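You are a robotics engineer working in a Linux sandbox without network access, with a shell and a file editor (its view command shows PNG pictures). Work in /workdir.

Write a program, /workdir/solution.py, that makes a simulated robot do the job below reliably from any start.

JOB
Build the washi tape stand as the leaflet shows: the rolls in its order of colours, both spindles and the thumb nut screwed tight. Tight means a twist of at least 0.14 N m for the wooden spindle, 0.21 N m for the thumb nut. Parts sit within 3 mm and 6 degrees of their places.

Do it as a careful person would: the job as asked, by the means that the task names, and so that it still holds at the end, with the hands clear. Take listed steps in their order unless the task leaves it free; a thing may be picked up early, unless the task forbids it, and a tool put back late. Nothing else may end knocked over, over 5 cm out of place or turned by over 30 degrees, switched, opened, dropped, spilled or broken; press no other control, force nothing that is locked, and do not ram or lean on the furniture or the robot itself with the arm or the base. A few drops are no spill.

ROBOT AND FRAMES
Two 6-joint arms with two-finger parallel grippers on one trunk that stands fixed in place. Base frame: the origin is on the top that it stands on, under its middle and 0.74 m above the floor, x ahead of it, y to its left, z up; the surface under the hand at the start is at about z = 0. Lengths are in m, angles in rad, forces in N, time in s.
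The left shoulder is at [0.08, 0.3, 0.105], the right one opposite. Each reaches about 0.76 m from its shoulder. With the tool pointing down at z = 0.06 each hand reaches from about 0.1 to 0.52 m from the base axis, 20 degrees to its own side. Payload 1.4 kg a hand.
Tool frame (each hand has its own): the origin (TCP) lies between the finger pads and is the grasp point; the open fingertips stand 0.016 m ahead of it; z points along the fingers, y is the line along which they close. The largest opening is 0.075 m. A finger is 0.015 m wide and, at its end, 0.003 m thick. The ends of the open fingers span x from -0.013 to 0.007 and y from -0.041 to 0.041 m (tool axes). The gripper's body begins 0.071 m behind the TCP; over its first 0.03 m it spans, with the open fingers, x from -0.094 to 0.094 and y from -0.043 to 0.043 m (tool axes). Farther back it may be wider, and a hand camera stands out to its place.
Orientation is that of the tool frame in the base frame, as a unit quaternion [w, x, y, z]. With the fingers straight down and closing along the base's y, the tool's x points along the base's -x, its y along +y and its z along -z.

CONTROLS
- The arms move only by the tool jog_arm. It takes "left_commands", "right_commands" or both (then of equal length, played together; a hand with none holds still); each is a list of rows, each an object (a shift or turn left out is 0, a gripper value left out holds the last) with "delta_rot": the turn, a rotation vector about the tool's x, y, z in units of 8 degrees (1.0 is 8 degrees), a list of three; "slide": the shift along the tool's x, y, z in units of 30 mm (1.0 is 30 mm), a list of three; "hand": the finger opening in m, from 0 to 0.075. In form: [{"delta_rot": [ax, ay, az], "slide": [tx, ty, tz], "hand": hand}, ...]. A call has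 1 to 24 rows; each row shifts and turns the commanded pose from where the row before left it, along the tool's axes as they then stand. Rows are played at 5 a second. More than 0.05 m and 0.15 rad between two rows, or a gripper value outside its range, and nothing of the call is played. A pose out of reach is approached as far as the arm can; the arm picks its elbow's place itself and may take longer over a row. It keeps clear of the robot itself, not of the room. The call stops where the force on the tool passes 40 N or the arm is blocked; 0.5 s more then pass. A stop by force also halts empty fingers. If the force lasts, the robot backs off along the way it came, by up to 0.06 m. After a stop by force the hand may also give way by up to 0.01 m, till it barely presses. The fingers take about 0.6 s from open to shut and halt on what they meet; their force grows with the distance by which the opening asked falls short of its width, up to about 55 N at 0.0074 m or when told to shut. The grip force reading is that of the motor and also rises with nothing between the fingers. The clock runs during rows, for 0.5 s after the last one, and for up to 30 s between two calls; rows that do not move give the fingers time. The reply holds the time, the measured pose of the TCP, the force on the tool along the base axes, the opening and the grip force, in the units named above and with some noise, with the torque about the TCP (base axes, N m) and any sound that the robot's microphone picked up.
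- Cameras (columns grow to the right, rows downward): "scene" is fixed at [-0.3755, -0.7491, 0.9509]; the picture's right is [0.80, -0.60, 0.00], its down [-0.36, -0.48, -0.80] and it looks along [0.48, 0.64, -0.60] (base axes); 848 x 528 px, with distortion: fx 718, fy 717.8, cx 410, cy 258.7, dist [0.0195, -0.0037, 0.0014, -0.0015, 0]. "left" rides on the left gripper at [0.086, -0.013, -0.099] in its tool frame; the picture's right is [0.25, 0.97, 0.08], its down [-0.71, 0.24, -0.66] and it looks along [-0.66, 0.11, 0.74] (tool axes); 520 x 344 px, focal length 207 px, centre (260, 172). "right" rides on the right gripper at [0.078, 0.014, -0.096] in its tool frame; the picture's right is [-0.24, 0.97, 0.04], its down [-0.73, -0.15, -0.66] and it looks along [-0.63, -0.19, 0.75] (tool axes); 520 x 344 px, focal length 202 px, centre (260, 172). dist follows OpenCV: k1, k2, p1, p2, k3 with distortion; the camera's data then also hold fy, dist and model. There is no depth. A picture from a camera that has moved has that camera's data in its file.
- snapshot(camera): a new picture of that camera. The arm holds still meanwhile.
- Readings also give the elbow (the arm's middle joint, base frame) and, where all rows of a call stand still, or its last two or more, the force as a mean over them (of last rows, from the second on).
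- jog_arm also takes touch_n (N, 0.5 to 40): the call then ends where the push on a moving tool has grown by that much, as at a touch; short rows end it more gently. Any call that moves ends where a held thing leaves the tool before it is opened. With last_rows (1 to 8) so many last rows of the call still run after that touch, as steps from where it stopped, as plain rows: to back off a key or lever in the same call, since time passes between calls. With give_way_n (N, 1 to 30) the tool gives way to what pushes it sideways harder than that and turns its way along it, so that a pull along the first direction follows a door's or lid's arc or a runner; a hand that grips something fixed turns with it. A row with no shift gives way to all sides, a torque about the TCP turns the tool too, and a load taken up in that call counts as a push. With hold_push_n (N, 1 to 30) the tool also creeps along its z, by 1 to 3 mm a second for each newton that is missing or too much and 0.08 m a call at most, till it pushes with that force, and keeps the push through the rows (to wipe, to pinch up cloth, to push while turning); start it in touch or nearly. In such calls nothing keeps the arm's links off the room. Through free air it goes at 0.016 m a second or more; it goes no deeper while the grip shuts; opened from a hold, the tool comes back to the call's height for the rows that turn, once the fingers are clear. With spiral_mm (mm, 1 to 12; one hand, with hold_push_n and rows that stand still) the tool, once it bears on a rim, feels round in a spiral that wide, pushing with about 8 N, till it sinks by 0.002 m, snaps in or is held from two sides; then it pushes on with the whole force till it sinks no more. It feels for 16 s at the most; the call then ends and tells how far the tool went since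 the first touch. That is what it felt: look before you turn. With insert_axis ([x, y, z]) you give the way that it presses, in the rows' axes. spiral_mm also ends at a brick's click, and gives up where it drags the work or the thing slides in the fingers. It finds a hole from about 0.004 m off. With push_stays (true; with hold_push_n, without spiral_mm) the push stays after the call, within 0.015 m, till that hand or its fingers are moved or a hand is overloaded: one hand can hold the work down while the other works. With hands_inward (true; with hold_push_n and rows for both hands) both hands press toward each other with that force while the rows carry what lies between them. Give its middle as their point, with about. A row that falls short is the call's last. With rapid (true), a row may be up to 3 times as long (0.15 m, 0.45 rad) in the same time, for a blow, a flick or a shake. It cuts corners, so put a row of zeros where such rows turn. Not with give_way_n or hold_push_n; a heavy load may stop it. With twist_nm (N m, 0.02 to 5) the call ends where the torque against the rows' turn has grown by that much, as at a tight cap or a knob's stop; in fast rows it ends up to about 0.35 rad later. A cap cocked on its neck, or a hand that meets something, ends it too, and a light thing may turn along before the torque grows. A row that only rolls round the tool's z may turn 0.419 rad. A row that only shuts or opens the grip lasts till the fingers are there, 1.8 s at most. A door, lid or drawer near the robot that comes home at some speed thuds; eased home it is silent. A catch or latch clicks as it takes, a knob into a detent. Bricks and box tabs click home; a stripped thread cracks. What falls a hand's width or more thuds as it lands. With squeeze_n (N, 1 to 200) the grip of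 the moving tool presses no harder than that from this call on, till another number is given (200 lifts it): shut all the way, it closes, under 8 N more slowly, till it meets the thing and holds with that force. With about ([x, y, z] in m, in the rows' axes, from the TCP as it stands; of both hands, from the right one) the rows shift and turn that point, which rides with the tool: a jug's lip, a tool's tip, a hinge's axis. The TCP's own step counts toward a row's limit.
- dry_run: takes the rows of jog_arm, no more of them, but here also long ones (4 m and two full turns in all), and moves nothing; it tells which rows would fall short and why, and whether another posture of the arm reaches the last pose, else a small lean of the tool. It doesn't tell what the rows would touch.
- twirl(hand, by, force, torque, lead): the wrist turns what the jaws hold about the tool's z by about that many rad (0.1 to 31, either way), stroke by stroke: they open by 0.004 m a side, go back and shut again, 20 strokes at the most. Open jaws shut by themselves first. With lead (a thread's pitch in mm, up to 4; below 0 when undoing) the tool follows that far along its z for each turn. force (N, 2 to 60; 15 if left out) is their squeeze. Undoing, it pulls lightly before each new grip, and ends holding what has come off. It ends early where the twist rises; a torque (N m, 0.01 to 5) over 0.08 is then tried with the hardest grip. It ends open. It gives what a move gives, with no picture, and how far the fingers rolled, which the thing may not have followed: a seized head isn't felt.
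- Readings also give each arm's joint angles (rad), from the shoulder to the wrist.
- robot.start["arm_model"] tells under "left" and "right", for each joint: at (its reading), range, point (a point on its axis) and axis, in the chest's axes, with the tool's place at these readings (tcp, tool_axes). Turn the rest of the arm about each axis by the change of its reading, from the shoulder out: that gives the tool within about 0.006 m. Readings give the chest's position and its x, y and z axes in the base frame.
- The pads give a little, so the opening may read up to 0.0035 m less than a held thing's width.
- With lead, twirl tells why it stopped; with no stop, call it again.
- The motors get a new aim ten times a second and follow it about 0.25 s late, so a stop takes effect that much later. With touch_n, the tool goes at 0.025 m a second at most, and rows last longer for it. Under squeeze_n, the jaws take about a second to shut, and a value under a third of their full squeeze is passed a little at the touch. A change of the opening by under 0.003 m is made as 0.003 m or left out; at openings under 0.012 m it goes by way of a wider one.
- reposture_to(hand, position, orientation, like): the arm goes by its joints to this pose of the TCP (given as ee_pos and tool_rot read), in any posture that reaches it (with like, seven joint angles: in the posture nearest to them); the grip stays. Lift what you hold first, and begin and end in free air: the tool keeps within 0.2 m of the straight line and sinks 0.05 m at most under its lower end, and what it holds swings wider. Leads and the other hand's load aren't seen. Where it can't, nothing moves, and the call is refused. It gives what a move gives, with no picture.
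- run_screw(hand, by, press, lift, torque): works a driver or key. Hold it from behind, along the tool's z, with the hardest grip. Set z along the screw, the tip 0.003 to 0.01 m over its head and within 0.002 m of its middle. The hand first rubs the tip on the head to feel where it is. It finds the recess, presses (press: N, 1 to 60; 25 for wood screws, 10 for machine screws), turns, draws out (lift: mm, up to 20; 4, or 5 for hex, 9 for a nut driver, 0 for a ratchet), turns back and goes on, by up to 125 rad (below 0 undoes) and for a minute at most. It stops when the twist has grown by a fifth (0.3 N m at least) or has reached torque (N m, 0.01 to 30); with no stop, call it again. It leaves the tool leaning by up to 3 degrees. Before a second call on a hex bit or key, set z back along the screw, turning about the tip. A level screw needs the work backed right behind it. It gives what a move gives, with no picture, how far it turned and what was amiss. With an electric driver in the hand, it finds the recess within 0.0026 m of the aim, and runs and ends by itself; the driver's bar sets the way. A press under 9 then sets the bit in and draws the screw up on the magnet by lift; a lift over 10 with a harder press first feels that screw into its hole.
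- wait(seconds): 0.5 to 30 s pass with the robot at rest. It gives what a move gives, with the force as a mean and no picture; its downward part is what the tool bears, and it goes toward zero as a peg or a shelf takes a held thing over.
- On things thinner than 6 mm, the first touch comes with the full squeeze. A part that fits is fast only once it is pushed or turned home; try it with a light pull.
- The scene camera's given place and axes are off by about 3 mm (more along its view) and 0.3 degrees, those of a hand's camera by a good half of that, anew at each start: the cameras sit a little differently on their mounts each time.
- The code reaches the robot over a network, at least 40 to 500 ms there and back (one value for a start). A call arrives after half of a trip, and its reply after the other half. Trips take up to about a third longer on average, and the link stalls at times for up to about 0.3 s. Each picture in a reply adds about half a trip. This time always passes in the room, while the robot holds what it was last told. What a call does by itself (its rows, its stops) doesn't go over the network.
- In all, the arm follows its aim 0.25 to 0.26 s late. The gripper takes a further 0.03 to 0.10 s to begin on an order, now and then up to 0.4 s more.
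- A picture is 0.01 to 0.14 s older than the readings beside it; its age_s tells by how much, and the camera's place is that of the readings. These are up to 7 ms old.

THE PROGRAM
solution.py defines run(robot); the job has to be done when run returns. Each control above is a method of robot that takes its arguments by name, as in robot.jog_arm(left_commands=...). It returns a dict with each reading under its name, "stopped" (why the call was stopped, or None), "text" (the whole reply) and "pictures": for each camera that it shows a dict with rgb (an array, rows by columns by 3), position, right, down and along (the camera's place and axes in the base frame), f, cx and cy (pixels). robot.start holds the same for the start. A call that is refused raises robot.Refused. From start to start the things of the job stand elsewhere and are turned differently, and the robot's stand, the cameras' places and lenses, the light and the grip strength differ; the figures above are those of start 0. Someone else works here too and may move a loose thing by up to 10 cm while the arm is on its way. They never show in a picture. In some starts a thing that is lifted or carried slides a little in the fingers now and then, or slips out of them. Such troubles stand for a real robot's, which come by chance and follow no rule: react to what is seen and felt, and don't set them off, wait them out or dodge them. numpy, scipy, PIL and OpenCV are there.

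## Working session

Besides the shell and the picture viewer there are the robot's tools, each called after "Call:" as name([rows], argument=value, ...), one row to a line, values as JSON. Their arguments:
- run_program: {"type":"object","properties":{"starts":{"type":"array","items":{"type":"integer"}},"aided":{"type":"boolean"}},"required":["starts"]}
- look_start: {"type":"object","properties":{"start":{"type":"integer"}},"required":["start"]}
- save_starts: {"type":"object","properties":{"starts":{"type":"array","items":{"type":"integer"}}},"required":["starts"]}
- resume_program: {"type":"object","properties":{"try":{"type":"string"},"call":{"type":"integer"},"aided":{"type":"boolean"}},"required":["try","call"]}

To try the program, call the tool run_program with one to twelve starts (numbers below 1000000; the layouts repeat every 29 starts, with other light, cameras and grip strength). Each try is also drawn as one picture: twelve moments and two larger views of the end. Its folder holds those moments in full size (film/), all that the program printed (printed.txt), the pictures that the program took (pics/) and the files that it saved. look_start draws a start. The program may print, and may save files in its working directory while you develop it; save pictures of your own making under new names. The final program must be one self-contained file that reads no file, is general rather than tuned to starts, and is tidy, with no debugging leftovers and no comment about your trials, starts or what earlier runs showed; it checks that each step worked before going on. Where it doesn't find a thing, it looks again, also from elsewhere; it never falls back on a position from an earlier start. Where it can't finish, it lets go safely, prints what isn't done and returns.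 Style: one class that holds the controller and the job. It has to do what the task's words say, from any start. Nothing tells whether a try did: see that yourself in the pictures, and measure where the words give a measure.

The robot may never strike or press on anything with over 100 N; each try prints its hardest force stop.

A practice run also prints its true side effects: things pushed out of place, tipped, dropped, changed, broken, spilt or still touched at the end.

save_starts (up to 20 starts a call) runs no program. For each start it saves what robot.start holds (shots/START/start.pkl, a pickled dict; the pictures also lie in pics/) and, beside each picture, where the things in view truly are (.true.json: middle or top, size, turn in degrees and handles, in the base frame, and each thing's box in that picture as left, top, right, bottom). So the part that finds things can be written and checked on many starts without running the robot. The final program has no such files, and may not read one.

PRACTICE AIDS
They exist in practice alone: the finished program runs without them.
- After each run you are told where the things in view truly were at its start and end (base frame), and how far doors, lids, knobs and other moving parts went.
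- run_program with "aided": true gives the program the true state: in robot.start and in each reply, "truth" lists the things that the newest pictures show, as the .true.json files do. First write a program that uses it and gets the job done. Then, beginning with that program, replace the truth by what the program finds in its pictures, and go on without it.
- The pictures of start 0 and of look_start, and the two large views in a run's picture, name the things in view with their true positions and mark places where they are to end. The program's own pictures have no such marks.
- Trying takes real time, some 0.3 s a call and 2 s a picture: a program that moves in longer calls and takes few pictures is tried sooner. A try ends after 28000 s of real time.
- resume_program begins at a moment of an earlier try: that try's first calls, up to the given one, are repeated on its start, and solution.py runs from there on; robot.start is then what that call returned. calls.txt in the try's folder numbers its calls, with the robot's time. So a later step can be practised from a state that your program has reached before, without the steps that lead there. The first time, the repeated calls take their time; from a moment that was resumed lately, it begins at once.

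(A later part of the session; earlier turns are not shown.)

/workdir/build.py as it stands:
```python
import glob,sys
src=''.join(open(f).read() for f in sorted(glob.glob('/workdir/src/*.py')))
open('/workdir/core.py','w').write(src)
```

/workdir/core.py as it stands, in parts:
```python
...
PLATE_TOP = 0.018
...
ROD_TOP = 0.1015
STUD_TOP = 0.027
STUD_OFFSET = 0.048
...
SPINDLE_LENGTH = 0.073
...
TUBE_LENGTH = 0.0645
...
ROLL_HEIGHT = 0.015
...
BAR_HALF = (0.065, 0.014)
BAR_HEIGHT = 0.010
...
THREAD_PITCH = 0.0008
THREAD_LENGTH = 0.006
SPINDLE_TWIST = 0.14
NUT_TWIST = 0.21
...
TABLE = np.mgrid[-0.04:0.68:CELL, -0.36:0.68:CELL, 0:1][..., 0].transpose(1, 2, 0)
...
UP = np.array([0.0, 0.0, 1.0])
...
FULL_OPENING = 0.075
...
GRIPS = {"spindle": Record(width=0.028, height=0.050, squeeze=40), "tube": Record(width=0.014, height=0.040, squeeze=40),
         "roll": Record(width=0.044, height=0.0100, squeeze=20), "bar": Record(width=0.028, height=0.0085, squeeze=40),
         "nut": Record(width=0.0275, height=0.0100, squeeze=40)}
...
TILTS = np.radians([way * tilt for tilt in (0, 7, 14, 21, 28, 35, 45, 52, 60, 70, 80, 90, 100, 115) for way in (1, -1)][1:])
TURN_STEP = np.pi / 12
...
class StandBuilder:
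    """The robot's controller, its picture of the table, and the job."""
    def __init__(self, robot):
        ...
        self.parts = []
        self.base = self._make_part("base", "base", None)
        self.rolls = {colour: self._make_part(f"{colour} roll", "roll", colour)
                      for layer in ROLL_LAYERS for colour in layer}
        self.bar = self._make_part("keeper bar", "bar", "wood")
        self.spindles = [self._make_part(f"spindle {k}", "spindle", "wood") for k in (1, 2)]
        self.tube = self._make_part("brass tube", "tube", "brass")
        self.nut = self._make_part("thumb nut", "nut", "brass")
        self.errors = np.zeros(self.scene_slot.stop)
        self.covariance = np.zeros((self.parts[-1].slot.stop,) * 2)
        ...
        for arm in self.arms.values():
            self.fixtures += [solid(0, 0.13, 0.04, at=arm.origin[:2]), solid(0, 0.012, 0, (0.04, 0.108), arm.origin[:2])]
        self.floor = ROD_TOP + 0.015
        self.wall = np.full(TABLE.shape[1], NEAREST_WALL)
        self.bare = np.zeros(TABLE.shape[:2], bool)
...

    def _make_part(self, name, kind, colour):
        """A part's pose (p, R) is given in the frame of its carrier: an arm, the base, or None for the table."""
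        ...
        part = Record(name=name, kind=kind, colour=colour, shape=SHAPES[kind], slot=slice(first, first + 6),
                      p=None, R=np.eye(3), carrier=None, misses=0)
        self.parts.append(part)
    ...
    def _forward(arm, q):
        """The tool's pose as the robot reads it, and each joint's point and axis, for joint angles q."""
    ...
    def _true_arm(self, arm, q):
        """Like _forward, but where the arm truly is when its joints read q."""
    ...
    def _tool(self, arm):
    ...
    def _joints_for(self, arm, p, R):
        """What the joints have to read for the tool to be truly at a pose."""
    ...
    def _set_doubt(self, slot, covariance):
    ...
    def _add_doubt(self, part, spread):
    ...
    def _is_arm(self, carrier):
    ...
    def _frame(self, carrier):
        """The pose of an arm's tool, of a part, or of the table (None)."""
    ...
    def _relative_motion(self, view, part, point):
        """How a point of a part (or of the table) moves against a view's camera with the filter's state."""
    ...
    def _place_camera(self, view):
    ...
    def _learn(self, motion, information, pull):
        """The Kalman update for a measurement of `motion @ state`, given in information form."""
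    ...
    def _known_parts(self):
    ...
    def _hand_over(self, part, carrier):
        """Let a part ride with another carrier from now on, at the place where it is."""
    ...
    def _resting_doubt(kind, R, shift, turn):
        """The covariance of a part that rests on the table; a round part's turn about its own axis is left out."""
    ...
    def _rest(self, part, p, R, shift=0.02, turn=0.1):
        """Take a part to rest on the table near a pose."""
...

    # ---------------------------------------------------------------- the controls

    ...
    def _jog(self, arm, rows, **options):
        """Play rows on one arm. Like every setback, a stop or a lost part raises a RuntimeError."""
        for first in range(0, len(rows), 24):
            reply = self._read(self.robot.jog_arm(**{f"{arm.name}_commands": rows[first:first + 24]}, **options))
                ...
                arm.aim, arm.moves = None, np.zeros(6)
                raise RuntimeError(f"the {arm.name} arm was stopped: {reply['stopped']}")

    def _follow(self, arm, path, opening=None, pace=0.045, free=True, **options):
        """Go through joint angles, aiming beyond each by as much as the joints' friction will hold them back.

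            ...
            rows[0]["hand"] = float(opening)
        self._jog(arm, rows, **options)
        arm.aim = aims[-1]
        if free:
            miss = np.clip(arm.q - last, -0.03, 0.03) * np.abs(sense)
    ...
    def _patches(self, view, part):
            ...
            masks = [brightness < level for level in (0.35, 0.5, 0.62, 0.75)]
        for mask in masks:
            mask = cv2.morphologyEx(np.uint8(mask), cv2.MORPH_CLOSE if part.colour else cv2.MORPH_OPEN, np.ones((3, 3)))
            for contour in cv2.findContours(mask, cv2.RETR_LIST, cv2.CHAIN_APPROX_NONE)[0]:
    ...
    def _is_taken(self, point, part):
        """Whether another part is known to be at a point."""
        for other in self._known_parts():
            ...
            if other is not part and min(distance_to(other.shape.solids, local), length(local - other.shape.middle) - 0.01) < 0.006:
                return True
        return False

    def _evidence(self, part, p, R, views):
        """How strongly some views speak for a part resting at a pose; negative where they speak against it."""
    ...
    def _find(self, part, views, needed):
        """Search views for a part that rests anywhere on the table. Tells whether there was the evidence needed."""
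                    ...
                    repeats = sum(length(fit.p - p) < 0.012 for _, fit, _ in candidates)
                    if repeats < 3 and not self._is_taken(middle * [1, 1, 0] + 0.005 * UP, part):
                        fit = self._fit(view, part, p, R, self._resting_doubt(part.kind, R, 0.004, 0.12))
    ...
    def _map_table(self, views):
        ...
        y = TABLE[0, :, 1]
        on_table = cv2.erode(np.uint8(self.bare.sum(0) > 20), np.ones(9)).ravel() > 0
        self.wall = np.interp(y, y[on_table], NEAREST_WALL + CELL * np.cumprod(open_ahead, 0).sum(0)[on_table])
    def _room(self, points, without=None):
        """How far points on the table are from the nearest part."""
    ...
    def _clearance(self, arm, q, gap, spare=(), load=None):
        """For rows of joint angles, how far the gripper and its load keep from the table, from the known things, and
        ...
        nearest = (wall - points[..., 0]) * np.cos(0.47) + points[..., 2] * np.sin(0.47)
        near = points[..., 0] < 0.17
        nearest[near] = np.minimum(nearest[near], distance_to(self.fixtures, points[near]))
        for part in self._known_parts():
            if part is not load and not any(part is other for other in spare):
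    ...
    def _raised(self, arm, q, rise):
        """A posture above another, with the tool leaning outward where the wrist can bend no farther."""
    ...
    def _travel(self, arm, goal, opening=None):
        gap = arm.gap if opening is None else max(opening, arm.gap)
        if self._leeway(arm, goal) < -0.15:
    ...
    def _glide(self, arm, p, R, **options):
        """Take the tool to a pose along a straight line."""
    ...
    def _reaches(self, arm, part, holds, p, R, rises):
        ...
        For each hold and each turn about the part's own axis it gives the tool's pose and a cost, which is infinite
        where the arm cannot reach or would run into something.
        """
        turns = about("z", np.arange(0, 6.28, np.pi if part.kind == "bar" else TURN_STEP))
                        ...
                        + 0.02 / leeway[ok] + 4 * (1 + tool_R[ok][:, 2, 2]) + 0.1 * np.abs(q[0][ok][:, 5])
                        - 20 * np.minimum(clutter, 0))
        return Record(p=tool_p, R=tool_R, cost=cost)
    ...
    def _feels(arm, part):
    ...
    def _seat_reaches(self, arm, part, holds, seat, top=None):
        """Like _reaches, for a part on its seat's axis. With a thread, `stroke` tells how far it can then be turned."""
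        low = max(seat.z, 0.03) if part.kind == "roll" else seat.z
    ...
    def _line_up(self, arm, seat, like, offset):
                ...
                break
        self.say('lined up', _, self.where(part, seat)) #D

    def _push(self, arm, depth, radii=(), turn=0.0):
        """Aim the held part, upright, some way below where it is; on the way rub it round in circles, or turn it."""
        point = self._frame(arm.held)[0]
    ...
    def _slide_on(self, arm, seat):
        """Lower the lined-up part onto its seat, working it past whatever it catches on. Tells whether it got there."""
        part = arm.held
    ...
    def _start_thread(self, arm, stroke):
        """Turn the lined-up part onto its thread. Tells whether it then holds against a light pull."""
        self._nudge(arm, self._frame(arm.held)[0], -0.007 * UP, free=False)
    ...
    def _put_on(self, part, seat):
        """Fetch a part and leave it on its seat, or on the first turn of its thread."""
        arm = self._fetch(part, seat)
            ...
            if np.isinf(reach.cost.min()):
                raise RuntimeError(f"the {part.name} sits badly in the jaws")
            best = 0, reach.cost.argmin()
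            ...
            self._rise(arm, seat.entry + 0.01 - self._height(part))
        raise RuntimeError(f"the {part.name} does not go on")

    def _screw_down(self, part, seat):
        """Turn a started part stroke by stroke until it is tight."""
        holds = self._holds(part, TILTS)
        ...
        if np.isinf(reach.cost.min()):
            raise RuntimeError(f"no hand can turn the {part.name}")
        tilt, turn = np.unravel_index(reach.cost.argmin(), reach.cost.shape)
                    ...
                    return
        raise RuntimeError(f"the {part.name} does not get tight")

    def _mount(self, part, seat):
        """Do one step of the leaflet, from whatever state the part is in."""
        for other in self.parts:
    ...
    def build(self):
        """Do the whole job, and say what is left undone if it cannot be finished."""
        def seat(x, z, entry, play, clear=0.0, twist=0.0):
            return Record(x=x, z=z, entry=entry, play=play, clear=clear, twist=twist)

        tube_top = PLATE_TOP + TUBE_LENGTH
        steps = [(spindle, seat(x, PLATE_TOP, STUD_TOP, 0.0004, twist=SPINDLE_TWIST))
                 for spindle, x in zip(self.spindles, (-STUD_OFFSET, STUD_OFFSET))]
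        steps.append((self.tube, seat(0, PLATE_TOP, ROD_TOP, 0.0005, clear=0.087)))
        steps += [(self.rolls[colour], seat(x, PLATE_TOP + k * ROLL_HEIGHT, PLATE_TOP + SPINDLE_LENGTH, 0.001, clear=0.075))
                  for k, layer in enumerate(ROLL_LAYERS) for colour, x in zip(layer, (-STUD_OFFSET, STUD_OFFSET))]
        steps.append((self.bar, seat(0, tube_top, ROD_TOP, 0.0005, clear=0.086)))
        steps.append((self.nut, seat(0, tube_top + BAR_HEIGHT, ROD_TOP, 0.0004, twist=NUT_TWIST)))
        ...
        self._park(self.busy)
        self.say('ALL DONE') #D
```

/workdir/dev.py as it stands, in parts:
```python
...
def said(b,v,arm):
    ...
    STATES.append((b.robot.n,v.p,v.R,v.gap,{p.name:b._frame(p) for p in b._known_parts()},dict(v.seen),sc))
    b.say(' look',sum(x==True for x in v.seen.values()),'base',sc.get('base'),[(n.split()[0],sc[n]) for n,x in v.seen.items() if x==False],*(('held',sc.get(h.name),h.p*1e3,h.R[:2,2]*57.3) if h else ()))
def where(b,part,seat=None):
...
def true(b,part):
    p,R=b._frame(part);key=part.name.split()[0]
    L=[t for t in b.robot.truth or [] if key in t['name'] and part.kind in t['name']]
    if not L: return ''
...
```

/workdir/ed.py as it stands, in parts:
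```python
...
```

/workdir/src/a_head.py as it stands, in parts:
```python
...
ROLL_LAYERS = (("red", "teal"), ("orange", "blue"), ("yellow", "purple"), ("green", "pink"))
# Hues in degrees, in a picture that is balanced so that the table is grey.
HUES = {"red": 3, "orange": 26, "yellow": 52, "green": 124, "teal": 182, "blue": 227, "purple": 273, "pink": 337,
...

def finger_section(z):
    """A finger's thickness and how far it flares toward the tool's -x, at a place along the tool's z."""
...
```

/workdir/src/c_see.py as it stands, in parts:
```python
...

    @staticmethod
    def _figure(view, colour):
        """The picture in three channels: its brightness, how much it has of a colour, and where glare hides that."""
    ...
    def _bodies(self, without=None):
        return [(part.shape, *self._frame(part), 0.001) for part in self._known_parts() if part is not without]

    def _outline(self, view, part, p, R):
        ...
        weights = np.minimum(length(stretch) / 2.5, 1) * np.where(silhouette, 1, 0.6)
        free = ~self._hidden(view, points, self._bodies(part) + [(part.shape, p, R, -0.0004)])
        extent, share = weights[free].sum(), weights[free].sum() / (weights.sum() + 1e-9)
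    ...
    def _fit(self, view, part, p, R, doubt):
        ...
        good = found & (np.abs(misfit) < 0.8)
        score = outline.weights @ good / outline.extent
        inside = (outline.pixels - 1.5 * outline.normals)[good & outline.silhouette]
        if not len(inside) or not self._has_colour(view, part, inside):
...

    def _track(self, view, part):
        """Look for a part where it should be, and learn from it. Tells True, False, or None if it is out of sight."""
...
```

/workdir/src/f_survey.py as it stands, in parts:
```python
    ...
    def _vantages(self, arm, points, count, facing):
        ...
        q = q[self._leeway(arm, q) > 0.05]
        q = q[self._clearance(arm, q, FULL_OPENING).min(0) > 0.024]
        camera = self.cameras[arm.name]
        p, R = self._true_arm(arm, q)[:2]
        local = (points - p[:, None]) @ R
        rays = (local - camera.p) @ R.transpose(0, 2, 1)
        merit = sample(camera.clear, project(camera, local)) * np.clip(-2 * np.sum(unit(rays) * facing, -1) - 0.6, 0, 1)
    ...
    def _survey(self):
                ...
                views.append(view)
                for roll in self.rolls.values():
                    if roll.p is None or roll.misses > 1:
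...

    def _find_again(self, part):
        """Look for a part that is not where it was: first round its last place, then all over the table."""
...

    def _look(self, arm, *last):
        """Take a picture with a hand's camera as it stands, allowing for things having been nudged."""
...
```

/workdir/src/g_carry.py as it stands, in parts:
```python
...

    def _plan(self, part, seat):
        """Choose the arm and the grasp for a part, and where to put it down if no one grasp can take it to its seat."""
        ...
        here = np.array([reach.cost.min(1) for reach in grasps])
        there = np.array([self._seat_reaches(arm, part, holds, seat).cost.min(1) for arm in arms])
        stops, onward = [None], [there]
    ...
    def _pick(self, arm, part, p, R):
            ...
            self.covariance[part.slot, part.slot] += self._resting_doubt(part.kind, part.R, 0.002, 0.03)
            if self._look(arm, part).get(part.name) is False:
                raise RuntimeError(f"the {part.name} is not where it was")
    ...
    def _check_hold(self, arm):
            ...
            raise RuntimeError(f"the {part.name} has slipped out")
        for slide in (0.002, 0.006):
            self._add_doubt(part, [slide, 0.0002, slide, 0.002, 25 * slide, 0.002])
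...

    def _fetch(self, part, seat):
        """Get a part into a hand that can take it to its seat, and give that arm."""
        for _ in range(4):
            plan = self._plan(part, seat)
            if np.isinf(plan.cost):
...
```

```bash
cd /workdir && cp -r src tmp/src_ctx3 && python3 - <<'EOF'
from ed import sub
# --- head
sub('a_head','''# Hues in degrees''','''# The height over which a hand is clear of all that may stand on the table.
ABOVE_ALL = ROD_TOP + 0.015
# Hues in degrees''')
sub('a_head','''def finger_section''','''def seat(x, z, entry, play, clear=0.0, twist=0.0):
    """A part's place in the base's frame.

    The part goes on over a top at the height `entry`, for which it has to be lined up to within `play`. Below `clear`
    nothing can catch it any more. If it is screwed on, it is tight at `twist`.
    """
    return Record(x=x, z=z, entry=entry, play=play, clear=clear, twist=twist)


def finger_section''')
# --- ctrl
sub('b_ctrl','''        self.base = self._make_part("base", "base", None)
        self.rolls = {colour: self._make_part(f"{colour} roll", "roll", colour)
                      for layer in ROLL_LAYERS for colour in layer}
        self.bar = self._make_part("keeper bar", "bar", "wood")
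        self.spindles = [self._make_part(f"spindle {k}", "spindle", "wood") for k in (1, 2)]
        self.tube = self._make_part("brass tube", "tube", "brass")
        self.nut = self._make_part("thumb nut", "nut", "brass")
''','''        self.base = self._make_part("base", "base", None, None)
        studs, tube_top = (-STUD_OFFSET, STUD_OFFSET), PLATE_TOP + TUBE_LENGTH
        self.rolls = [self._make_part(f"{colour} roll", "roll", colour,
                                      seat(x, PLATE_TOP + k * ROLL_HEIGHT, PLATE_TOP + SPINDLE_LENGTH, 0.001, 0.075))
                      for k, layer in enumerate(ROLL_LAYERS) for colour, x in zip(layer, studs)]
        bar = self._make_part("keeper bar", "bar", "wood", seat(0, tube_top, ROD_TOP, 0.0005, 0.086))
        spindles = [self._make_part(f"{side} spindle", "spindle", "wood",
                                    seat(x, PLATE_TOP, STUD_TOP, 0.0004, twist=SPINDLE_TWIST))
                    for side, x in zip(("left", "right"), studs)]
        tube = self._make_part("brass tube", "tube", "brass", seat(0, PLATE_TOP, ROD_TOP, 0.0005, 0.087))
        nut = self._make_part("thumb nut", "nut", "brass",
                              seat(0, tube_top + BAR_HEIGHT, ROD_TOP, 0.0004, twist=NUT_TWIST))
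        self.to_do = [*spindles, tube, *self.rolls, bar, nut]
        self.setbacks = 0
        self.false_alarms = set()
''')
sub('b_ctrl','''solid(0, 0.13, 0.04, at=arm.origin[:2]), solid(0, 0.012, 0, (0.04, 0.108), arm.origin[:2])]
        self.floor = ROD_TOP + 0.015''','''solid(0, 0.13, 0.04, at=arm.origin[:2]), solid(0, 0.012, 0, (0.04, 0.108), arm.origin[:2])]
        self.berth = 0.015
        self.floor = ABOVE_ALL''')
sub('b_ctrl','def _make_part(self, name, kind, colour):','def _make_part(self, name, kind, colour, place):')
sub('b_ctrl','p=None, R=np.eye(3), carrier=None, misses=0)','seat=place, p=None, R=np.eye(3), carrier=None, misses=0)')
sub('b_ctrl','''    # ---------------------------------------------------------------- the controls''','''    def _seat(self, part, height):
        """Take a part to be on the axis of its seat, at about a height."""
        part.p, part.R, part.carrier = np.array([part.seat.x, 0, height]), np.eye(3), self.base
        self._set_doubt(part.slot, np.diag(np.square([part.seat.play, part.seat.play, 0.001, 0.005, 0.005, 0.005])))

    # ---------------------------------------------------------------- the controls''')
sub('b_ctrl','''        """Play rows on one arm. Like every setback, a stop or a lost part raises a RuntimeError."""
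''','''        """Play rows on one arm, and tell whether it shied from the robot's body. A stop raises a RuntimeError."""
        shied = False
''')
sub('b_ctrl','''{reply['stopped']}")
''','''{reply['stopped']}")
            shied |= "would meet" in reply["text"]
        return shied
''')
sub('b_ctrl','''        self._jog(arm, rows, **options)
        arm.aim = aims[-1]
''','''        if self._jog(arm, rows, **options) and length(self._forward(arm, arm.q)[0] - p[-1]) > 0.009:
            arm.aim, arm.moves = None, np.zeros(6)
            self.berth += 0.01
            raise RuntimeError(f"the {arm.name} arm would meet the robot's body")
        arm.aim = aims[-1]
''')
# --- see
sub('c_see','''        return [(part.shape, *self._frame(part), 0.001) for part in self._known_parts() if part is not without]''',
'''        return [(part.shape, *self._frame(part), 0.001) for part in self._known_parts()
                if without is None or (part is not without and part.carrier is not without)]''')
sub('c_see','''        free = ~self._hidden(view, points, self._bodies(part) + [(part.shape, p, R, -0.0004)])''',
'''        riders = [(other.shape, p + R @ other.p, R @ other.R, 0.001) for other in self.parts if other.carrier is part]
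        free = ~self._hidden(view, points, self._bodies(part) + riders + [(part.shape, p, R, -0.0004)])''')
sub('c_see','''        score = outline.weights @ good / outline.extent
''','''        # Brass has no edge where it mirrors the black fingers or the base.
        dim = ~good & (sample(figure, outline.pixels[None])[0, :, 0] < 0.1)
        excused = 0.6 * outline.weights @ dim if part.colour == "brass" and part.carrier else 0
        score = outline.weights @ good / (outline.extent - excused)
''')
s=open('/workdir/src/c_see.py').read()
a=s.index('    def _track(');b=s.index('    @staticmethod\n    def _in_sight')
s=s[:a]+'''    def _track(self, view, part, search=True):
        """Look for a part where it should be, and learn from it. The view keeps whether it was there."""
        p, R = self._frame(part)
        motion = self._relative_motion(view, part, p)
        fit = self._fit(view, part, p, R, motion @ self.covariance @ motion.T)
        if fit is None:
            return
        view.scores = dict(getattr(view, "scores", {}), **{part.name: fit.score}) #D
        view.seen[part.name] = bool(fit.score > 0.6)
        if search and fit.score < 0.7 and fit.share > 0.5 and self._catch_up(view, part):
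            self._track(view, part, search=False)
        elif view.seen[part.name]:
            part.misses = 0
            self._learn(motion, fit.information, fit.pull)
            self._place_camera(view)
        elif fit.share > 0.8 and fit.score < 0.45:
            part.misses += 1

    def _catch_up(self, view, part):
        """Tell whether a view shows that a part on the table has been pushed or turned a little, and follow it."""
        if part.carrier:
            return False
        doubt = self._resting_doubt(part.kind, part.R, 0.006, 0.06)
        turns = np.linspace(-0.3, 0.3, 7) if doubt[5, 5] > doubt[4, 4] else [0.0]
        fits = [self._fit(view, part, part.p, about("z", turn) @ part.R, doubt) for turn in turns]
        fits = [fit for fit in fits if fit and fit.score > 0.8 and fit.share > 0.5 and fit.extent > 20]
        if fits:
            fit = max(fits, key=lambda each: each.score)
            self.say('caught up', part.name, (fit.p - part.p) * 1e3, rotation_vector(fit.R @ part.R.T)[2] * 57.3, view.scores[part.name], fit.score) #D
            part.p, part.R = fit.p, fit.R
            self.covariance[part.slot, part.slot] += doubt
        return bool(fits)

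'''+s[b:]
open('/workdir/src/c_see.py','w').write(s)
# --- find
sub('d_find','''        for mask in masks:
            mask = cv2.morphologyEx(np.uint8(mask), ''','''        unknown = np.ones(brightness.shape, np.uint8)
        for body, p, R, _ in self._bodies() if part.colour else []:
            if self._in_sight(view, p) and length(p - view.p) > 0.12:
                cv2.fillConvexPoly(unknown, cv2.convexHull(np.int32(project(view, p + body.edges[:, 0] @ R.T) + 0.5)), 0)
        if part.colour:
            masks.append(masks[0] & cv2.erode(unknown, np.ones((3, 3))))
        for mask in masks:
            mask = cv2.morphologyEx(np.uint8(mask), ''')
sub('d_find','''                    if repeats < 3 and not self._is_taken(middle * [1, 1, 0] + 0.005 * UP, part):''',
'''                    if repeats < 4 and not self._is_taken(middle * [1, 1, 0] + 0.005 * UP, part):''')
sub('d_find','''        """Whether another part is known to be at a point."""''','''        """Whether another part or a leaflet is known to be at a point."""''')
sub('d_find','''                return True
        return False
''','''                return True
        return self.bare.any() and point[0] > np.interp(point[1], TABLE[0, :, 1], self.wall) + 0.005
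''')
sub('d_find','np.ones(9)).ravel() > 0','np.ones(19)).ravel() > 0')
# --- move
sub('e_move','''        p, R = self._true_arm(arm, q)[:2]
        points, radii = p[:, None] + balls[:, :3] @ R.transpose(0, 2, 1), balls[:, 3]
''','''        p, R, joints = self._true_arm(arm, q)[:3]
        forearm = np.linspace(joints[:, 2], joints[:, 3], 7, axis=1)
        points = np.concatenate([p[:, None] + balls[:, :3] @ R.transpose(0, 2, 1), forearm], 1)
        radii = np.r_[balls[:, 3], np.full(7, 0.03)]
''')
sub('e_move','''        near = points[..., 0] < 0.17
        nearest[near] = np.minimum(nearest[near], distance_to(self.fixtures, points[near]))
''','''        near = points[..., 0] < 0.22
        other_arm = solid(0.05, 0.4, 0.065, at=arm.origin[:2] * [1, -1])
        nearest[near] = np.minimum(nearest[near], distance_to(self.fixtures + [other_arm], points[near]) - self.berth)
''')
sub('e_move','''        gap = arm.gap if opening is None''','''        opening = None if arm.held else opening
        gap = arm.gap if opening is None''')
sub('e_move','''                        - 20 * np.minimum(clutter, 0))''','''                        - 20 * np.minimum(clutter, 0) + 0.5 * self.setbacks * self.random.random(len(room)))''')
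sub('e_move','''        where the arm cannot reach or would run into something.
''','''        where the arm cannot reach or would run into something. After setbacks, chance has a say in it.
''')
# --- survey
sub('f_survey','self._clearance(arm, q, FULL_OPENING).min(0) > 0.024]','self._clearance(arm, q, FULL_OPENING, load=arm.held).min(0) > 0.024]')
sub('f_survey','self.rolls.values()','self.rolls')
s=open('/workdir/src/f_survey.py').read()
a=s.index('    def _find_again(');b=s.index('    def _look(self')
s=s[:a]+'''    def _find_on_seat(self, part, views):
        """Whether some views show a part on its seat."""
        if part is self.base or self.base.p is None:
            return False
        heights = part.seat.z + THREAD_LENGTH * np.array([0, 0.5, 1] if part.seat.twist else [0])
        evidence = [self._evidence(part, *self._over(part, height), views) for height in heights]
        if max(evidence) > 0.4:
            self._seat(part, heights[np.argmax(evidence)])
        return max(evidence) > 0.4

    def _find_again(self, part):
        """Look for a part that is not where it was: first round its last place, then all over the table."""
        searches = [(self._look_everywhere(), 0.55), (self._look_everywhere(), 0.35)]
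        last = None if part.p is None else self._frame(part)[0]
        if last is not None:
            around = last * [1, 1, 0] + np.mgrid[-2:3, -2:3, 0:1].reshape(3, -1).T * 0.045
            searches.insert(0, (self._look_at(self.busy, around, 4), 0.5))
        part.p, self.floor, views = None, ABOVE_ALL, []
        for search, needed in searches:
            views += search
            if self._find_on_seat(part, views) or self._find(part, views, needed):
                break
        else:
            raise RuntimeError(f"the {part.name} cannot be found")
        part.misses, self.floor = 0, 0.0
        if last is not None and length(self._frame(part)[0] - last) < 0.004:
            self.false_alarms.add(part.name)
        if part is self.base:
            self._find_front(views)

    def _is_gone(self, part, seen):
        """Whether a look has missed a part, unless that has proved wrong before in this step."""
        return seen.get(part.name) is False and part.name not in self.false_alarms

'''+s[b:]
open('/workdir/src/f_survey.py','w').write(s)
# --- carry
s=open('/workdir/src/g_carry.py').read()
s=s.replace('def _plan(self, part, seat)','def _plan(self, part)').replace('self._seat_reaches(arm, part, holds, seat)','self._seat_reaches(arm, part, holds)').replace('def _fetch(self, part, seat)','def _fetch(self, part)').replace('self._plan(part, seat)','self._plan(part)')
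s=s.replace('if self._look(arm, part).get(part.name) is False:','if self._is_gone(part, self._look(arm, part)):')
s=s.replace('for slide in (0.002, 0.006):','for slide in (0.002, 0.006, 0.012):')
open('/workdir/src/g_carry.py','w').write(s)
EOF
cat > src/h_mount.py <<'EOF'

    # ---------------------------------------------------------------- mounting parts

    def _over(self, part, height):
        """The pose on the axis of a part's seat at a height."""
        return self.base.p + self.base.R @ [part.seat.x, 0, height], self.base.R

    def _height(self, part):
        return self._frame(part)[0][2]

    def _seat_reaches(self, arm, part, holds, top=None):
        """Like _reaches, for a part on its seat's axis. With a thread, `stroke` tells how far it can then be turned."""
        low = max(part.seat.z, 0.03) if part.kind == "roll" else part.seat.z
        reach = self._reaches(arm, part, holds, *self._over(part, low), (0, (top or part.seat.entry + 0.008) - low))
        if part.seat.twist:
            ahead = np.array([np.roll(reach.cost, k, 1) for k in range(17)])
            steps = np.cumprod(np.isfinite(ahead), 0).sum(0) - 1
            reach.stroke = steps * TURN_STEP
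            cost = 0.3 * reach.cost + 24 / np.maximum(steps, 1) + 12 * (1 + reach.R[..., 2, 2])
            reach.cost = np.where(steps > 3, cost, np.inf)
        return reach

    def _line_up(self, arm, like, offset):
        """Bring the held part just above the top of what it goes onto. Tells whether the base was there."""
        part = arm.held
        entry, play = part.seat.entry, part.seat.play
        self._make_way_for(arm)
        self._travel(arm, self._joints_for(arm, *self._tool_for(arm, *self._over(part, entry + 0.014), like)))
        self._add_doubt(self.base, [0.001, 0.001, 0, 0, 0, 0.01])
        if self._is_gone(self.base, self._check_hold(arm)):
            return False
        p, R = self._over(part, entry + 0.004)
        self._glide(arm, *self._tool_for(arm, p + offset, R, like))
        self._check_hold(arm, 0.0005)
        for _ in range(7):
            point = self._frame(part)[0]
            if not self._nudge(arm, point, self._over(part, entry + 0.003)[0] + offset - point, (play, 0.001, play)):
                break
        self.say('lined up', _, self.where(part)) #D
        return True

    def _push(self, arm, depth, radii=(), turn=0.0):
        """Aim the held part, upright, some way below where it is; on the way rub it round in circles, or turn it."""
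        point = self._frame(arm.held)[0]
        p, R = self._tool_for(arm, point, self.base.R, self._tool(arm)[1])
        radii = np.r_[np.repeat(radii, 7), 0]
        shifts = radii[:, None] * about("z", 0.9 * np.arange(len(radii)))[..., 0] - depth * UP
        turns = about("z", np.linspace(0, turn, len(radii) + 1)[1:])
        self._trace(arm, point + turns @ (p - point) + shifts, turns @ R, free=False)
        sunk = point[2] - self._height(arm.held)
        self.say('push', depth * 1e3, len(radii), turn, 'sunk', sunk * 1e3, self.where(arm.held), arm.force, arm.twist) #D
        return sunk

    def _slide_on(self, arm):
        """Lower the lined-up part onto its seat, working it past whatever it catches on. Tells whether it got there."""
        part = arm.held
        self._nudge(arm, self._frame(part)[0], -0.008 * UP, free=False)
        self.say('first', self.where(part), arm.force) #D
        rubs = 0
        caught = self._height(part) > part.seat.entry - 0.0025
        while self._height(part) > part.seat.clear:
            if caught:
                rubs += 1
                if rubs > (2 if self._height(part) > part.seat.entry - 0.004 else 5):
                    return False
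                self._push(arm, 0.0025, (0.0015, 0.0025, 0.0035) if rubs % 2 else (0.003, 0.004, 0.005))
            caught = self._push(arm, 0.006) < 0.003
        heights = np.arange(part.seat.z - 0.001, max(self._height(part), part.seat.z), 0.002)
        p, R = self._tool_for(arm, self._frame(part)[0] * [1, 1, 0], self.base.R, self._tool(arm)[1])
        room = self._clearance(arm, self._joints_for(arm, p + np.outer(heights, UP), R), arm.gap, spare=[part])[1]
        lowest = heights[np.argmax(room >= min(0.001, room[-1]))] if part.kind == "roll" else heights[0]
        self._glide(arm, p + lowest * UP, R, free=False, pace=0.008)
        self.say('down', lowest * 1e3, self.where(part), arm.force) #D
        for _ in range(3):
            if self._height(part) > lowest + 0.004:
                self._push(arm, 0.006, (0.002,))
        self._check_hold(arm)
        p, R = self._frame(part)
        highest = p[2] + BAR_HALF[0] * abs(R[2, 0]) * (part.kind == "bar")
        self.say('checked', self.where(part), highest * 1e3) #D
        return highest < lowest + 0.007 and length(p - self._over(part, p[2])[0]) < 0.005

    def _start_thread(self, arm, stroke):
        """Turn the lined-up part onto its thread. Tells whether it then holds against a light pull."""
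        self._nudge(arm, self._frame(arm.held)[0], -0.007 * UP, free=False)
        self.say('first', self.where(arm.held), arm.force) #D
        self._push(arm, 0.003, (0.0015, 0.0025, 0.0035))
        self._push(arm, 0.004, (0.002, 0.002, 0), -stroke)
        return self._push(arm, -0.007) > -0.0035

    def _put_on(self, part):
        """Fetch a part and leave it on its seat, or on the first turn of its thread."""
        arm = self._fetch(part)
        for attempt in range(10):
            reach = self._seat_reaches(arm, part, (part.p[None], part.R[None]), part.seat.entry)
            if np.isinf(reach.cost.min()):
                raise RuntimeError(f"the {part.name} sits badly in the jaws")
            best = 0, reach.cost.argmin()
            offset = 0.0007 * np.sqrt(max(attempt - 1, 0)) * about("z", 2.4 * attempt)[:, 0]
            if not self._line_up(arm, reach.R[best], offset):
                self._rise(arm, max(ABOVE_ALL - self._height(part), 0.005))
                self._find_again(self.base)
            elif self._start_thread(arm, reach.stroke[best]) if part.seat.twist else self._slide_on(arm):
                self._let_go(arm)
                self._seat(part, part.seat.z + THREAD_LENGTH * bool(part.seat.twist))
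                return
            else:
                self._rise(arm, part.seat.entry + 0.01 - self._height(part))
        raise RuntimeError(f"the {part.name} does not go on")

    def _plan_strokes(self, part):
        """Choose the arm, the grasp and the angle of the strokes with which a part is screwed down."""
        holds = self._holds(part, TILTS)
        reaches = [(arm, self._seat_reaches(arm, part, holds, part.seat.z + THREAD_LENGTH)) for arm in self.arms.values()]
        arm, reach = min(reaches, key=lambda pair: pair[1].cost.min() + 2 * (pair[0] is not self.busy))
        if np.isinf(reach.cost.min()):
            raise RuntimeError(f"no hand can turn the {part.name}")
        best = np.unravel_index(reach.cost.argmin(), reach.cost.shape)
        self.say('screw', arm.name, np.degrees(TILTS[best[0]]), np.degrees(reach.stroke[best])) #D
        return Record(arm=arm, part=part, hold=holds[0][best[0]], R=reach.R[best], angle=reach.stroke[best])

    def _wound(self, stroke):
        """How far through a stroke the hand is."""
        turn = heading(stroke.R[:, 1]) - heading(self._tool(stroke.arm)[1][:, 1])
        return stroke.angle / 2 + wrap(turn - stroke.angle / 2)

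    def _stroke_pose(self, stroke, angle):
        R = about("z", -angle) @ stroke.R
        return self._frame(stroke.part)[0] - R @ stroke.hold, R

    def _wind(self, stroke, end, step=0.27, sink=0.0, **options):
        """Swing the hand round a part's axis up to an angle of its stroke."""
        start = self._wound(stroke)
        p, R = self._stroke_pose(stroke, np.linspace(start, end, int(abs(end - start) / step) + 2)[1:])
        self._trace(stroke.arm, p - sink * UP, R, rapid=step > 0.14, free=not sink, **options)

    def _tighten(self, stroke):
        """Lean on a snug part with the hardest grip. Tells whether it bears well over the twist that counts as tight.

        The twist is read with the joints' friction and some noise in it, hence the margins.
        """
        arm, needed, twists = stroke.arm, stroke.part.seat.twist, []
        self._wind(stroke, stroke.angle / 2 - 0.3)
        self._seize(arm, stroke.part, 200)
        for angle in stroke.angle / 2 + np.linspace(-0.25, 0.3, 10):
            self._wind(stroke, angle, 0.1, 0.002)
            twists.append(arm.twist)
            if twists[-1] > needed + 0.24 or sum(twists[-3:]) / 3 > needed + 0.15:
                self.say('tightened', np.array(twists)) #D
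                return True
        self.say('not tightened', np.array(twists)) #D
        return False

    def _screw_down(self, part):
        """Turn a started part stroke by stroke until it is tight."""
        stroke = self._plan_strokes(part)
        arm, opening = stroke.arm, GRIPS[part.kind].width + 0.013
        self._make_way_for(arm)
        angle = self._wound(stroke)
        if length(self._tool(arm)[0] - self._stroke_pose(stroke, angle)[0]) > 0.012 or not -0.4 < angle < stroke.angle + 0.4:
            q = self._joints_for(arm, *self._stroke_pose(stroke, stroke.angle / 2))
            self._travel(arm, self._raised(arm, q, 0.03), opening)
            self._look(arm, part)
            self._glide(arm, *self._stroke_pose(stroke, stroke.angle / 2))
        for _ in range(int(2 * np.pi * (THREAD_LENGTH / THREAD_PITCH + 5) / stroke.angle)):
            self._wind(stroke, 0)
            self._add_doubt(part, [0, 0, 0.0004, 0, 0, 0])
            self._look(arm, part)
            nearly_down = part.p[2] < part.seat.z + 0.002
            self._seize(arm, part, 28)
            try:
                self._wind(stroke, stroke.angle, 0.13 if nearly_down else 0.27, 0.001, twist_nm=0.18)
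                snug = arm.twist > 0.17
            except RuntimeError as e: #D
                self.say('stop', str(e)[26:120]) #D
                snug = True #D
            except RuntimeError:
                snug = True
            part.p[2] = max(part.p[2] - THREAD_PITCH * self._wound(stroke) / (2 * np.pi), part.seat.z)
            self.say('stroke', _, self._wound(stroke), 'z', part.p[2] * 1e3, 'twist', arm.twist, arm.force, self.true(part)) #D
            self._grip(arm, opening)
            if snug:
                tight = self._tighten(stroke)
                self._grip(arm, opening)
                self._add_doubt(self.base, [0.002, 0.002, 0, 0, 0, 0.03])
                if tight and part.p[2] < part.seat.z + 0.003:
                    return
        raise RuntimeError(f"the {part.name} does not get tight")

    # ---------------------------------------------------------------- the job

    def _mount(self, part):
        """Do one step of the leaflet, from whatever state the part is in."""
        for other in self.parts:
            if (other.carrier is None or other is part) and (other.p is None or other.misses > 1):
                self._find_again(other)
        if part.carrier is not self.base:
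            self._put_on(part)
        if part.seat.twist:
            self._screw_down(part)
        arm = self.busy
        self._rise(arm, max(0.115 - self._tool(arm)[0][2], 0.015))
        seen = self._look(arm, part)
        if self._is_gone(part, seen) and part.misses:
            raise RuntimeError(f"the {part.name} is not on its seat")
        self.say('MOUNTED', part.name, part.p * 1e3, self.true(part), self.true(self.base)) #D

    def _recover(self, part):
        """After a setback, get the hands empty and clear, and mark the part to be looked for again."""
        arm = part.carrier if self._is_arm(part.carrier) else self.busy
        if arm.held and self._feels(arm, part):
            self._make_way_for(arm)
            near_seat = self.base.p is not None and length(self._frame(part)[0] - self._over(part, self._height(part))[0]) < 0.02
            self._rise(arm, max(near_seat * (part.seat.entry - self._height(part)), 0) + 0.012)
            for pose in self._free_poses(part):
                if np.isfinite(self._reaches(arm, part, (part.p[None], part.R[None]), *pose, (0.002, 0.025)).cost.min()):
                    self._set_down(arm, *pose)
                    return
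        part.misses = 2
        if arm.held:
            self._let_go(arm)
        else:
            self._grip(arm, max(min(arm.gap, FULL_OPENING), GRIPS[part.kind].width + 0.013))
        self._follow(arm, [self._raised(arm, arm.q, 0.04)])

    def build(self):
        """Do the whole job, and say what is left undone if it cannot be finished."""
        if not self.bare.any(): #D
            self._survey()
        while self.to_do:
            part = self.to_do[0]
            if not self.setbacks: self.checkpoint(part.name) #D
            try:
                if self.setbacks:
                    self._recover(part)
                self._mount(part)
            except RuntimeError as setback:
                self.say('SETBACK', setback) #D
                self.setbacks += 1
                if self.setbacks > 5:
                    return
            else:
                del self.to_do[0]
                self.setbacks, self.false_alarms, self.berth = 0, set(), 0.015
        self._park(self.busy)
        self.say('ALL DONE') #D
EOF
python3 - <<'EOF'
s=open('/workdir/dev.py').read()
s=s.replace("key=part.name.split()[0]\n","key=part.name.split()[0] if part.kind=='roll' else ''\n").replace("(n.split()[0],sc[n])","(n[:6],sc[n])")
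open('/workdir/dev.py','w').write(s)
EOF
grep -n "def from_truth" -A16 d1.py; python3 build.py
```

```text
6:def from_truth(b,T):
7-    z0=[t for t in T if 'base' in t['name']][0]['foot_top_z'][0];sp=iter(b.spindles)
8-    for t in T:
9-        n=t['name'];c=np.array(t['centre']);R=about('z',np.radians(t['yaw']))
10-        part={'base':b.base,'tube':b.tube,'bar':b.bar,'nut':b.nut}.get(n.split()[-1]) or (b.rolls[n.split()[0]] if 'roll' in n else None)
11-        if part: b._rest(part,c*[1,1,0],R,0.0005,0.01)
12-        if 'spindle' in n:
13-            R=R@about('y',np.pi/2);b._rest(next(sp),np.array([c[0],c[1],0.014])-R[:,2]*0.0365,R,0.001,0.02)
14-def draw(b,v,sc=2.5):
15-    im=cv2.resize((np.clip(v.image[...,::-1]*160,0,255)).astype(np.uint8),None,fx=sc,fy=sc,interpolation=cv2.INTER_CUBIC)
16-    for part in b._known_parts():
17-        o=b._outline(v,part,*b._frame(part))
18-        col={True:(0,255,0),False:(0,0,255),None:(255,0,0)}[v.seen.get(part.name)]
19-        for q in o.pixels: cv2.circle(im,tuple(((q+0.5)*sc).astype(int)),0 if v.seen.get(part.name) else 1,col)
20-    return im
21-def load(run):
22-    log=pickle.load(open(f'runs/{run}/log.pkl','rb'))
```

```bash
cd /workdir && export OMP_NUM_THREADS=1 OPENBLAS_NUM_THREADS=1; python3 - <<'EOF'
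from ed import sub
sub('e_move','''    def _let_go(self, arm, carrier):''','''    def _let_go(self, arm):''')
sub('e_move','self._hand_over(part, carrier)','self._hand_over(part, None)')
sub('g_carry','self._let_go(arm, None)','self._let_go(arm)')
sub('h_mount','''                self._let_go(arm)
                self._seat(part, part.seat.z + THREAD_LENGTH * bool(part.seat.twist))
                return
            else:
                self._rise(arm, part.seat.entry + 0.01 - self._height(part))
''','''                self._leave_on_seat(arm)
            else:
                self._lift_off(arm)
            if not arm.held:
                return
''')
sub('h_mount','''    def _put_on(self''','''    def _leave_on_seat(self, arm):
        part = arm.held
        self._let_go(arm)
        self._seat(part, part.seat.z + THREAD_LENGTH * bool(part.seat.twist))

    def _lift_off(self, arm):
        """Lift the held part clear of its seat by light pulls, or leave it there if it does not come."""
        while arm.held and self._height(arm.held) < arm.held.seat.entry + 0.005:
            if self._push(arm, -0.007) > -0.003 and self._push(arm, -0.007, (0.0015,)) > -0.003:
                self._leave_on_seat(arm)

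    def _put_on(self''')
sub('h_mount','''            near_seat = self.base.p is not None and length(self._frame(part)[0] - self._over(part, self._height(part))[0]) < 0.02
            self._rise(arm, max(near_seat * (part.seat.entry - self._height(part)), 0) + 0.012)
''','''            if self.base.p is None:
                self._find_again(self.base)
            if self._off_axis(part) < 0.02:
                self._lift_off(arm)
        if arm.held and self._feels(arm, part):
''')
sub('h_mount','length(p - self._over(part, p[2])[0]) < 0.005','self._off_axis(part) < 0.005')
sub('h_mount','''    def _seat_reaches(''','''    def _off_axis(self, part):
        return length(self._frame(part)[0] - self._over(part, self._height(part))[0])

    def _seat_reaches(''')
sub('f_survey','''        last = None if part.p is None else self._frame(part)[0]
''','''        last, mounted = None if part.p is None else self._frame(part)[0], part.carrier is self.base
''')
sub('f_survey','''            raise RuntimeError(f"the {part.name} cannot be found")
''','''            if not mounted:
                raise RuntimeError(f"the {part.name} cannot be found")
            self._seat(part, part.seat.z)
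''')
EOF
python3 build.py; cat > g9.py <<'EOF'
# planning feasibility for all layouts, from the truth
from dev import *
from tr import truth
StandBuilder.say=lambda *a:None
def from_truth(b,T):
    sp=iter(b.to_do[:2])
    for t in T:
        n=t['name'];c=np.array(t['centre']);R=about('z',np.radians(t['yaw']))
        if 'spindle' in n:
            R=R@about('y',np.pi/2);b._rest(next(sp),np.array([c[0],c[1],0.014])-R[:,2]*0.0365,R,0.001,0.02);continue
        for part in b.parts:
            if part.kind==n.split()[-1] and (part.kind!='roll' or part.colour in n): b._rest(part,c*[1,1,0],R,0.0005,0.01)
for i in eval(sys.argv[1]):
    s=pickle.load(open(f'shots/{i}/start.pkl','rb'));b=StandBuilder(Record(start=s,dry=True));from_truth(b,truth(i));b.floor=0
    far=max((p.p+p.shape.edges[:,0]@p.R.T)[:,0].max() for p in b._known_parts());ym=max(p.p[1] for p in b._known_parts())
    b.wall[:]=far+0.015;b.bare=(TABLE[...,0]<far)&(TABLE[...,1]<ym+0.05)&(TABLE[...,1]>ym-0.6)|(b._room(TABLE)<0.014)
    if os.path.exists(f'tmp/b_{i+87}.pkl') and i!=15: c=pickle.load(open(f'tmp/b_{i+87}.pkl','rb'));b.bare=c.bare;b.wall=np.where(c.wall>0.411,c.wall,0.5)
    o=[];t=time.time()
    for part in b.to_do:
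        w=part.name[:3]+':';seat=part.seat
        for k in range(4):
            if part.p is None: break
            pl=b._plan(part)
            if np.isinf(pl.cost): w+='XXX';break
            w+=pl.arm.name[0].upper()+'%d'%np.degrees(np.arccos(np.clip(-pl.R[:,2]@part.R[:,2],-1,1))).round()
            if pl.stop is None:
                if seat.twist: w+='s%d'%np.degrees(b._plan_strokes(part).angle)
                break
            b._rest(part,*pl.stop)
        b._seat(part,seat.z)
        if not w.endswith((':L0',':L7',':L14',':R0',':R7',':R14')): o.append(w)
    print(i,*o,flush=True)
EOF
(python3 g9.py 'range(0,29,2)' > tmp/a.txt 2>&1 & python3 g9.py 'range(1,29,2)' > tmp/b.txt 2>&1; wait); sort -n tmp/a.txt tmp/b.txt
```

```text
0 lef:L115R52L0s119 rig:R52L7s165 yel:R28 thu:L7s224
1 lef:R45L7s180 rig:L80L45L0s105 gre:L21 thu:L0s239
2 lef:L45L7s149 rig:R45L0s135 tea:L21 thu:L7s224
3 lef:R60L21s165 rig:R60L7s194 thu:L0s239
4 lef:XXX rig:L45L0s165 thu:L0s224
5 lef:L45L0s165 rig:R115R52L7s180 ora:L21 pin:R21 thu:L0s239
6 lef:R90R45L0s105 rig:R60L14s180 thu:L0s239
7 lef:L60L0s149 rig:R90L45L0s180 red:L21 pin:L28 thu:L0s239
8 lef:L90R52L0s149 rig:L90L45L7s149 gre:L21 kee:XXX thu:L0s239
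9 lef:L60L0s105 rig:R90R45L7s180 gre:L21 thu:L0s239
10 lef:L60L0s105 rig:L60L0s180 ora:R21 gre:R21 thu:L0s239
11 lef:L100R45L7s165 rig:R90R45L0s135 blu: gre:L21 thu:L0s224
12 lef:L60L0s165 rig:L90R45L7s135 ora:L21 thu:L0s224
13 lef:L100R45L0s180 rig:L90L45L21s165 thu:L0s224
14 lef:L90R45L21s149 rig:L60L0s180 tea:R14L7 pur:L21 gre:L35 thu:L7s239
15 lef:R60L0s180 rig:L52L0s119 tea:L28 blu:L28 thu:L0s239
16 lef:L45L0s119 rig:L60L7s165 red:R21 thu:R0L7s239
17 lef:L60L0s135 rig:L52L7s165 thu:L0s239
18 lef:L52L0s165 rig:L115R45L14s180 ora:L21 thu:R0L14s194
19 lef:R90R52L0s119 rig:R52L0s180 ora:XXX pin:L21 thu:L0s224
20 lef:L100L45L0s180 rig:L90R45R0s165 kee:L14L0 thu:L0s239
21 lef:R60R0s119 rig:L90R52L0s180 thu:R7s239
22 lef:L45L28s74 rig:R115L45L21s165 bra:L21 red:L21 tea:R35 ora:L21 yel:L21 gre:L21 kee:L14L21 thu:L28s90
23 lef:L90R45L0s194 rig:L52R0s165 thu:L0s224
24 lef:L90R45L0s149 rig:L45L7s165 pin:L21 thu:XXX
25 lef:L90L45L21s180 rig:L52L0s210 red:R21 tea:R21 thu:L0s224
26 lef:L60L0s165 rig:R52L7s180 thu:L0s239
27 lef:L100R45L0s149 rig:L115R45L0s165 thu:
28 lef:L45R0s105 rig:L52L0s180 gre:L21 thu:
```

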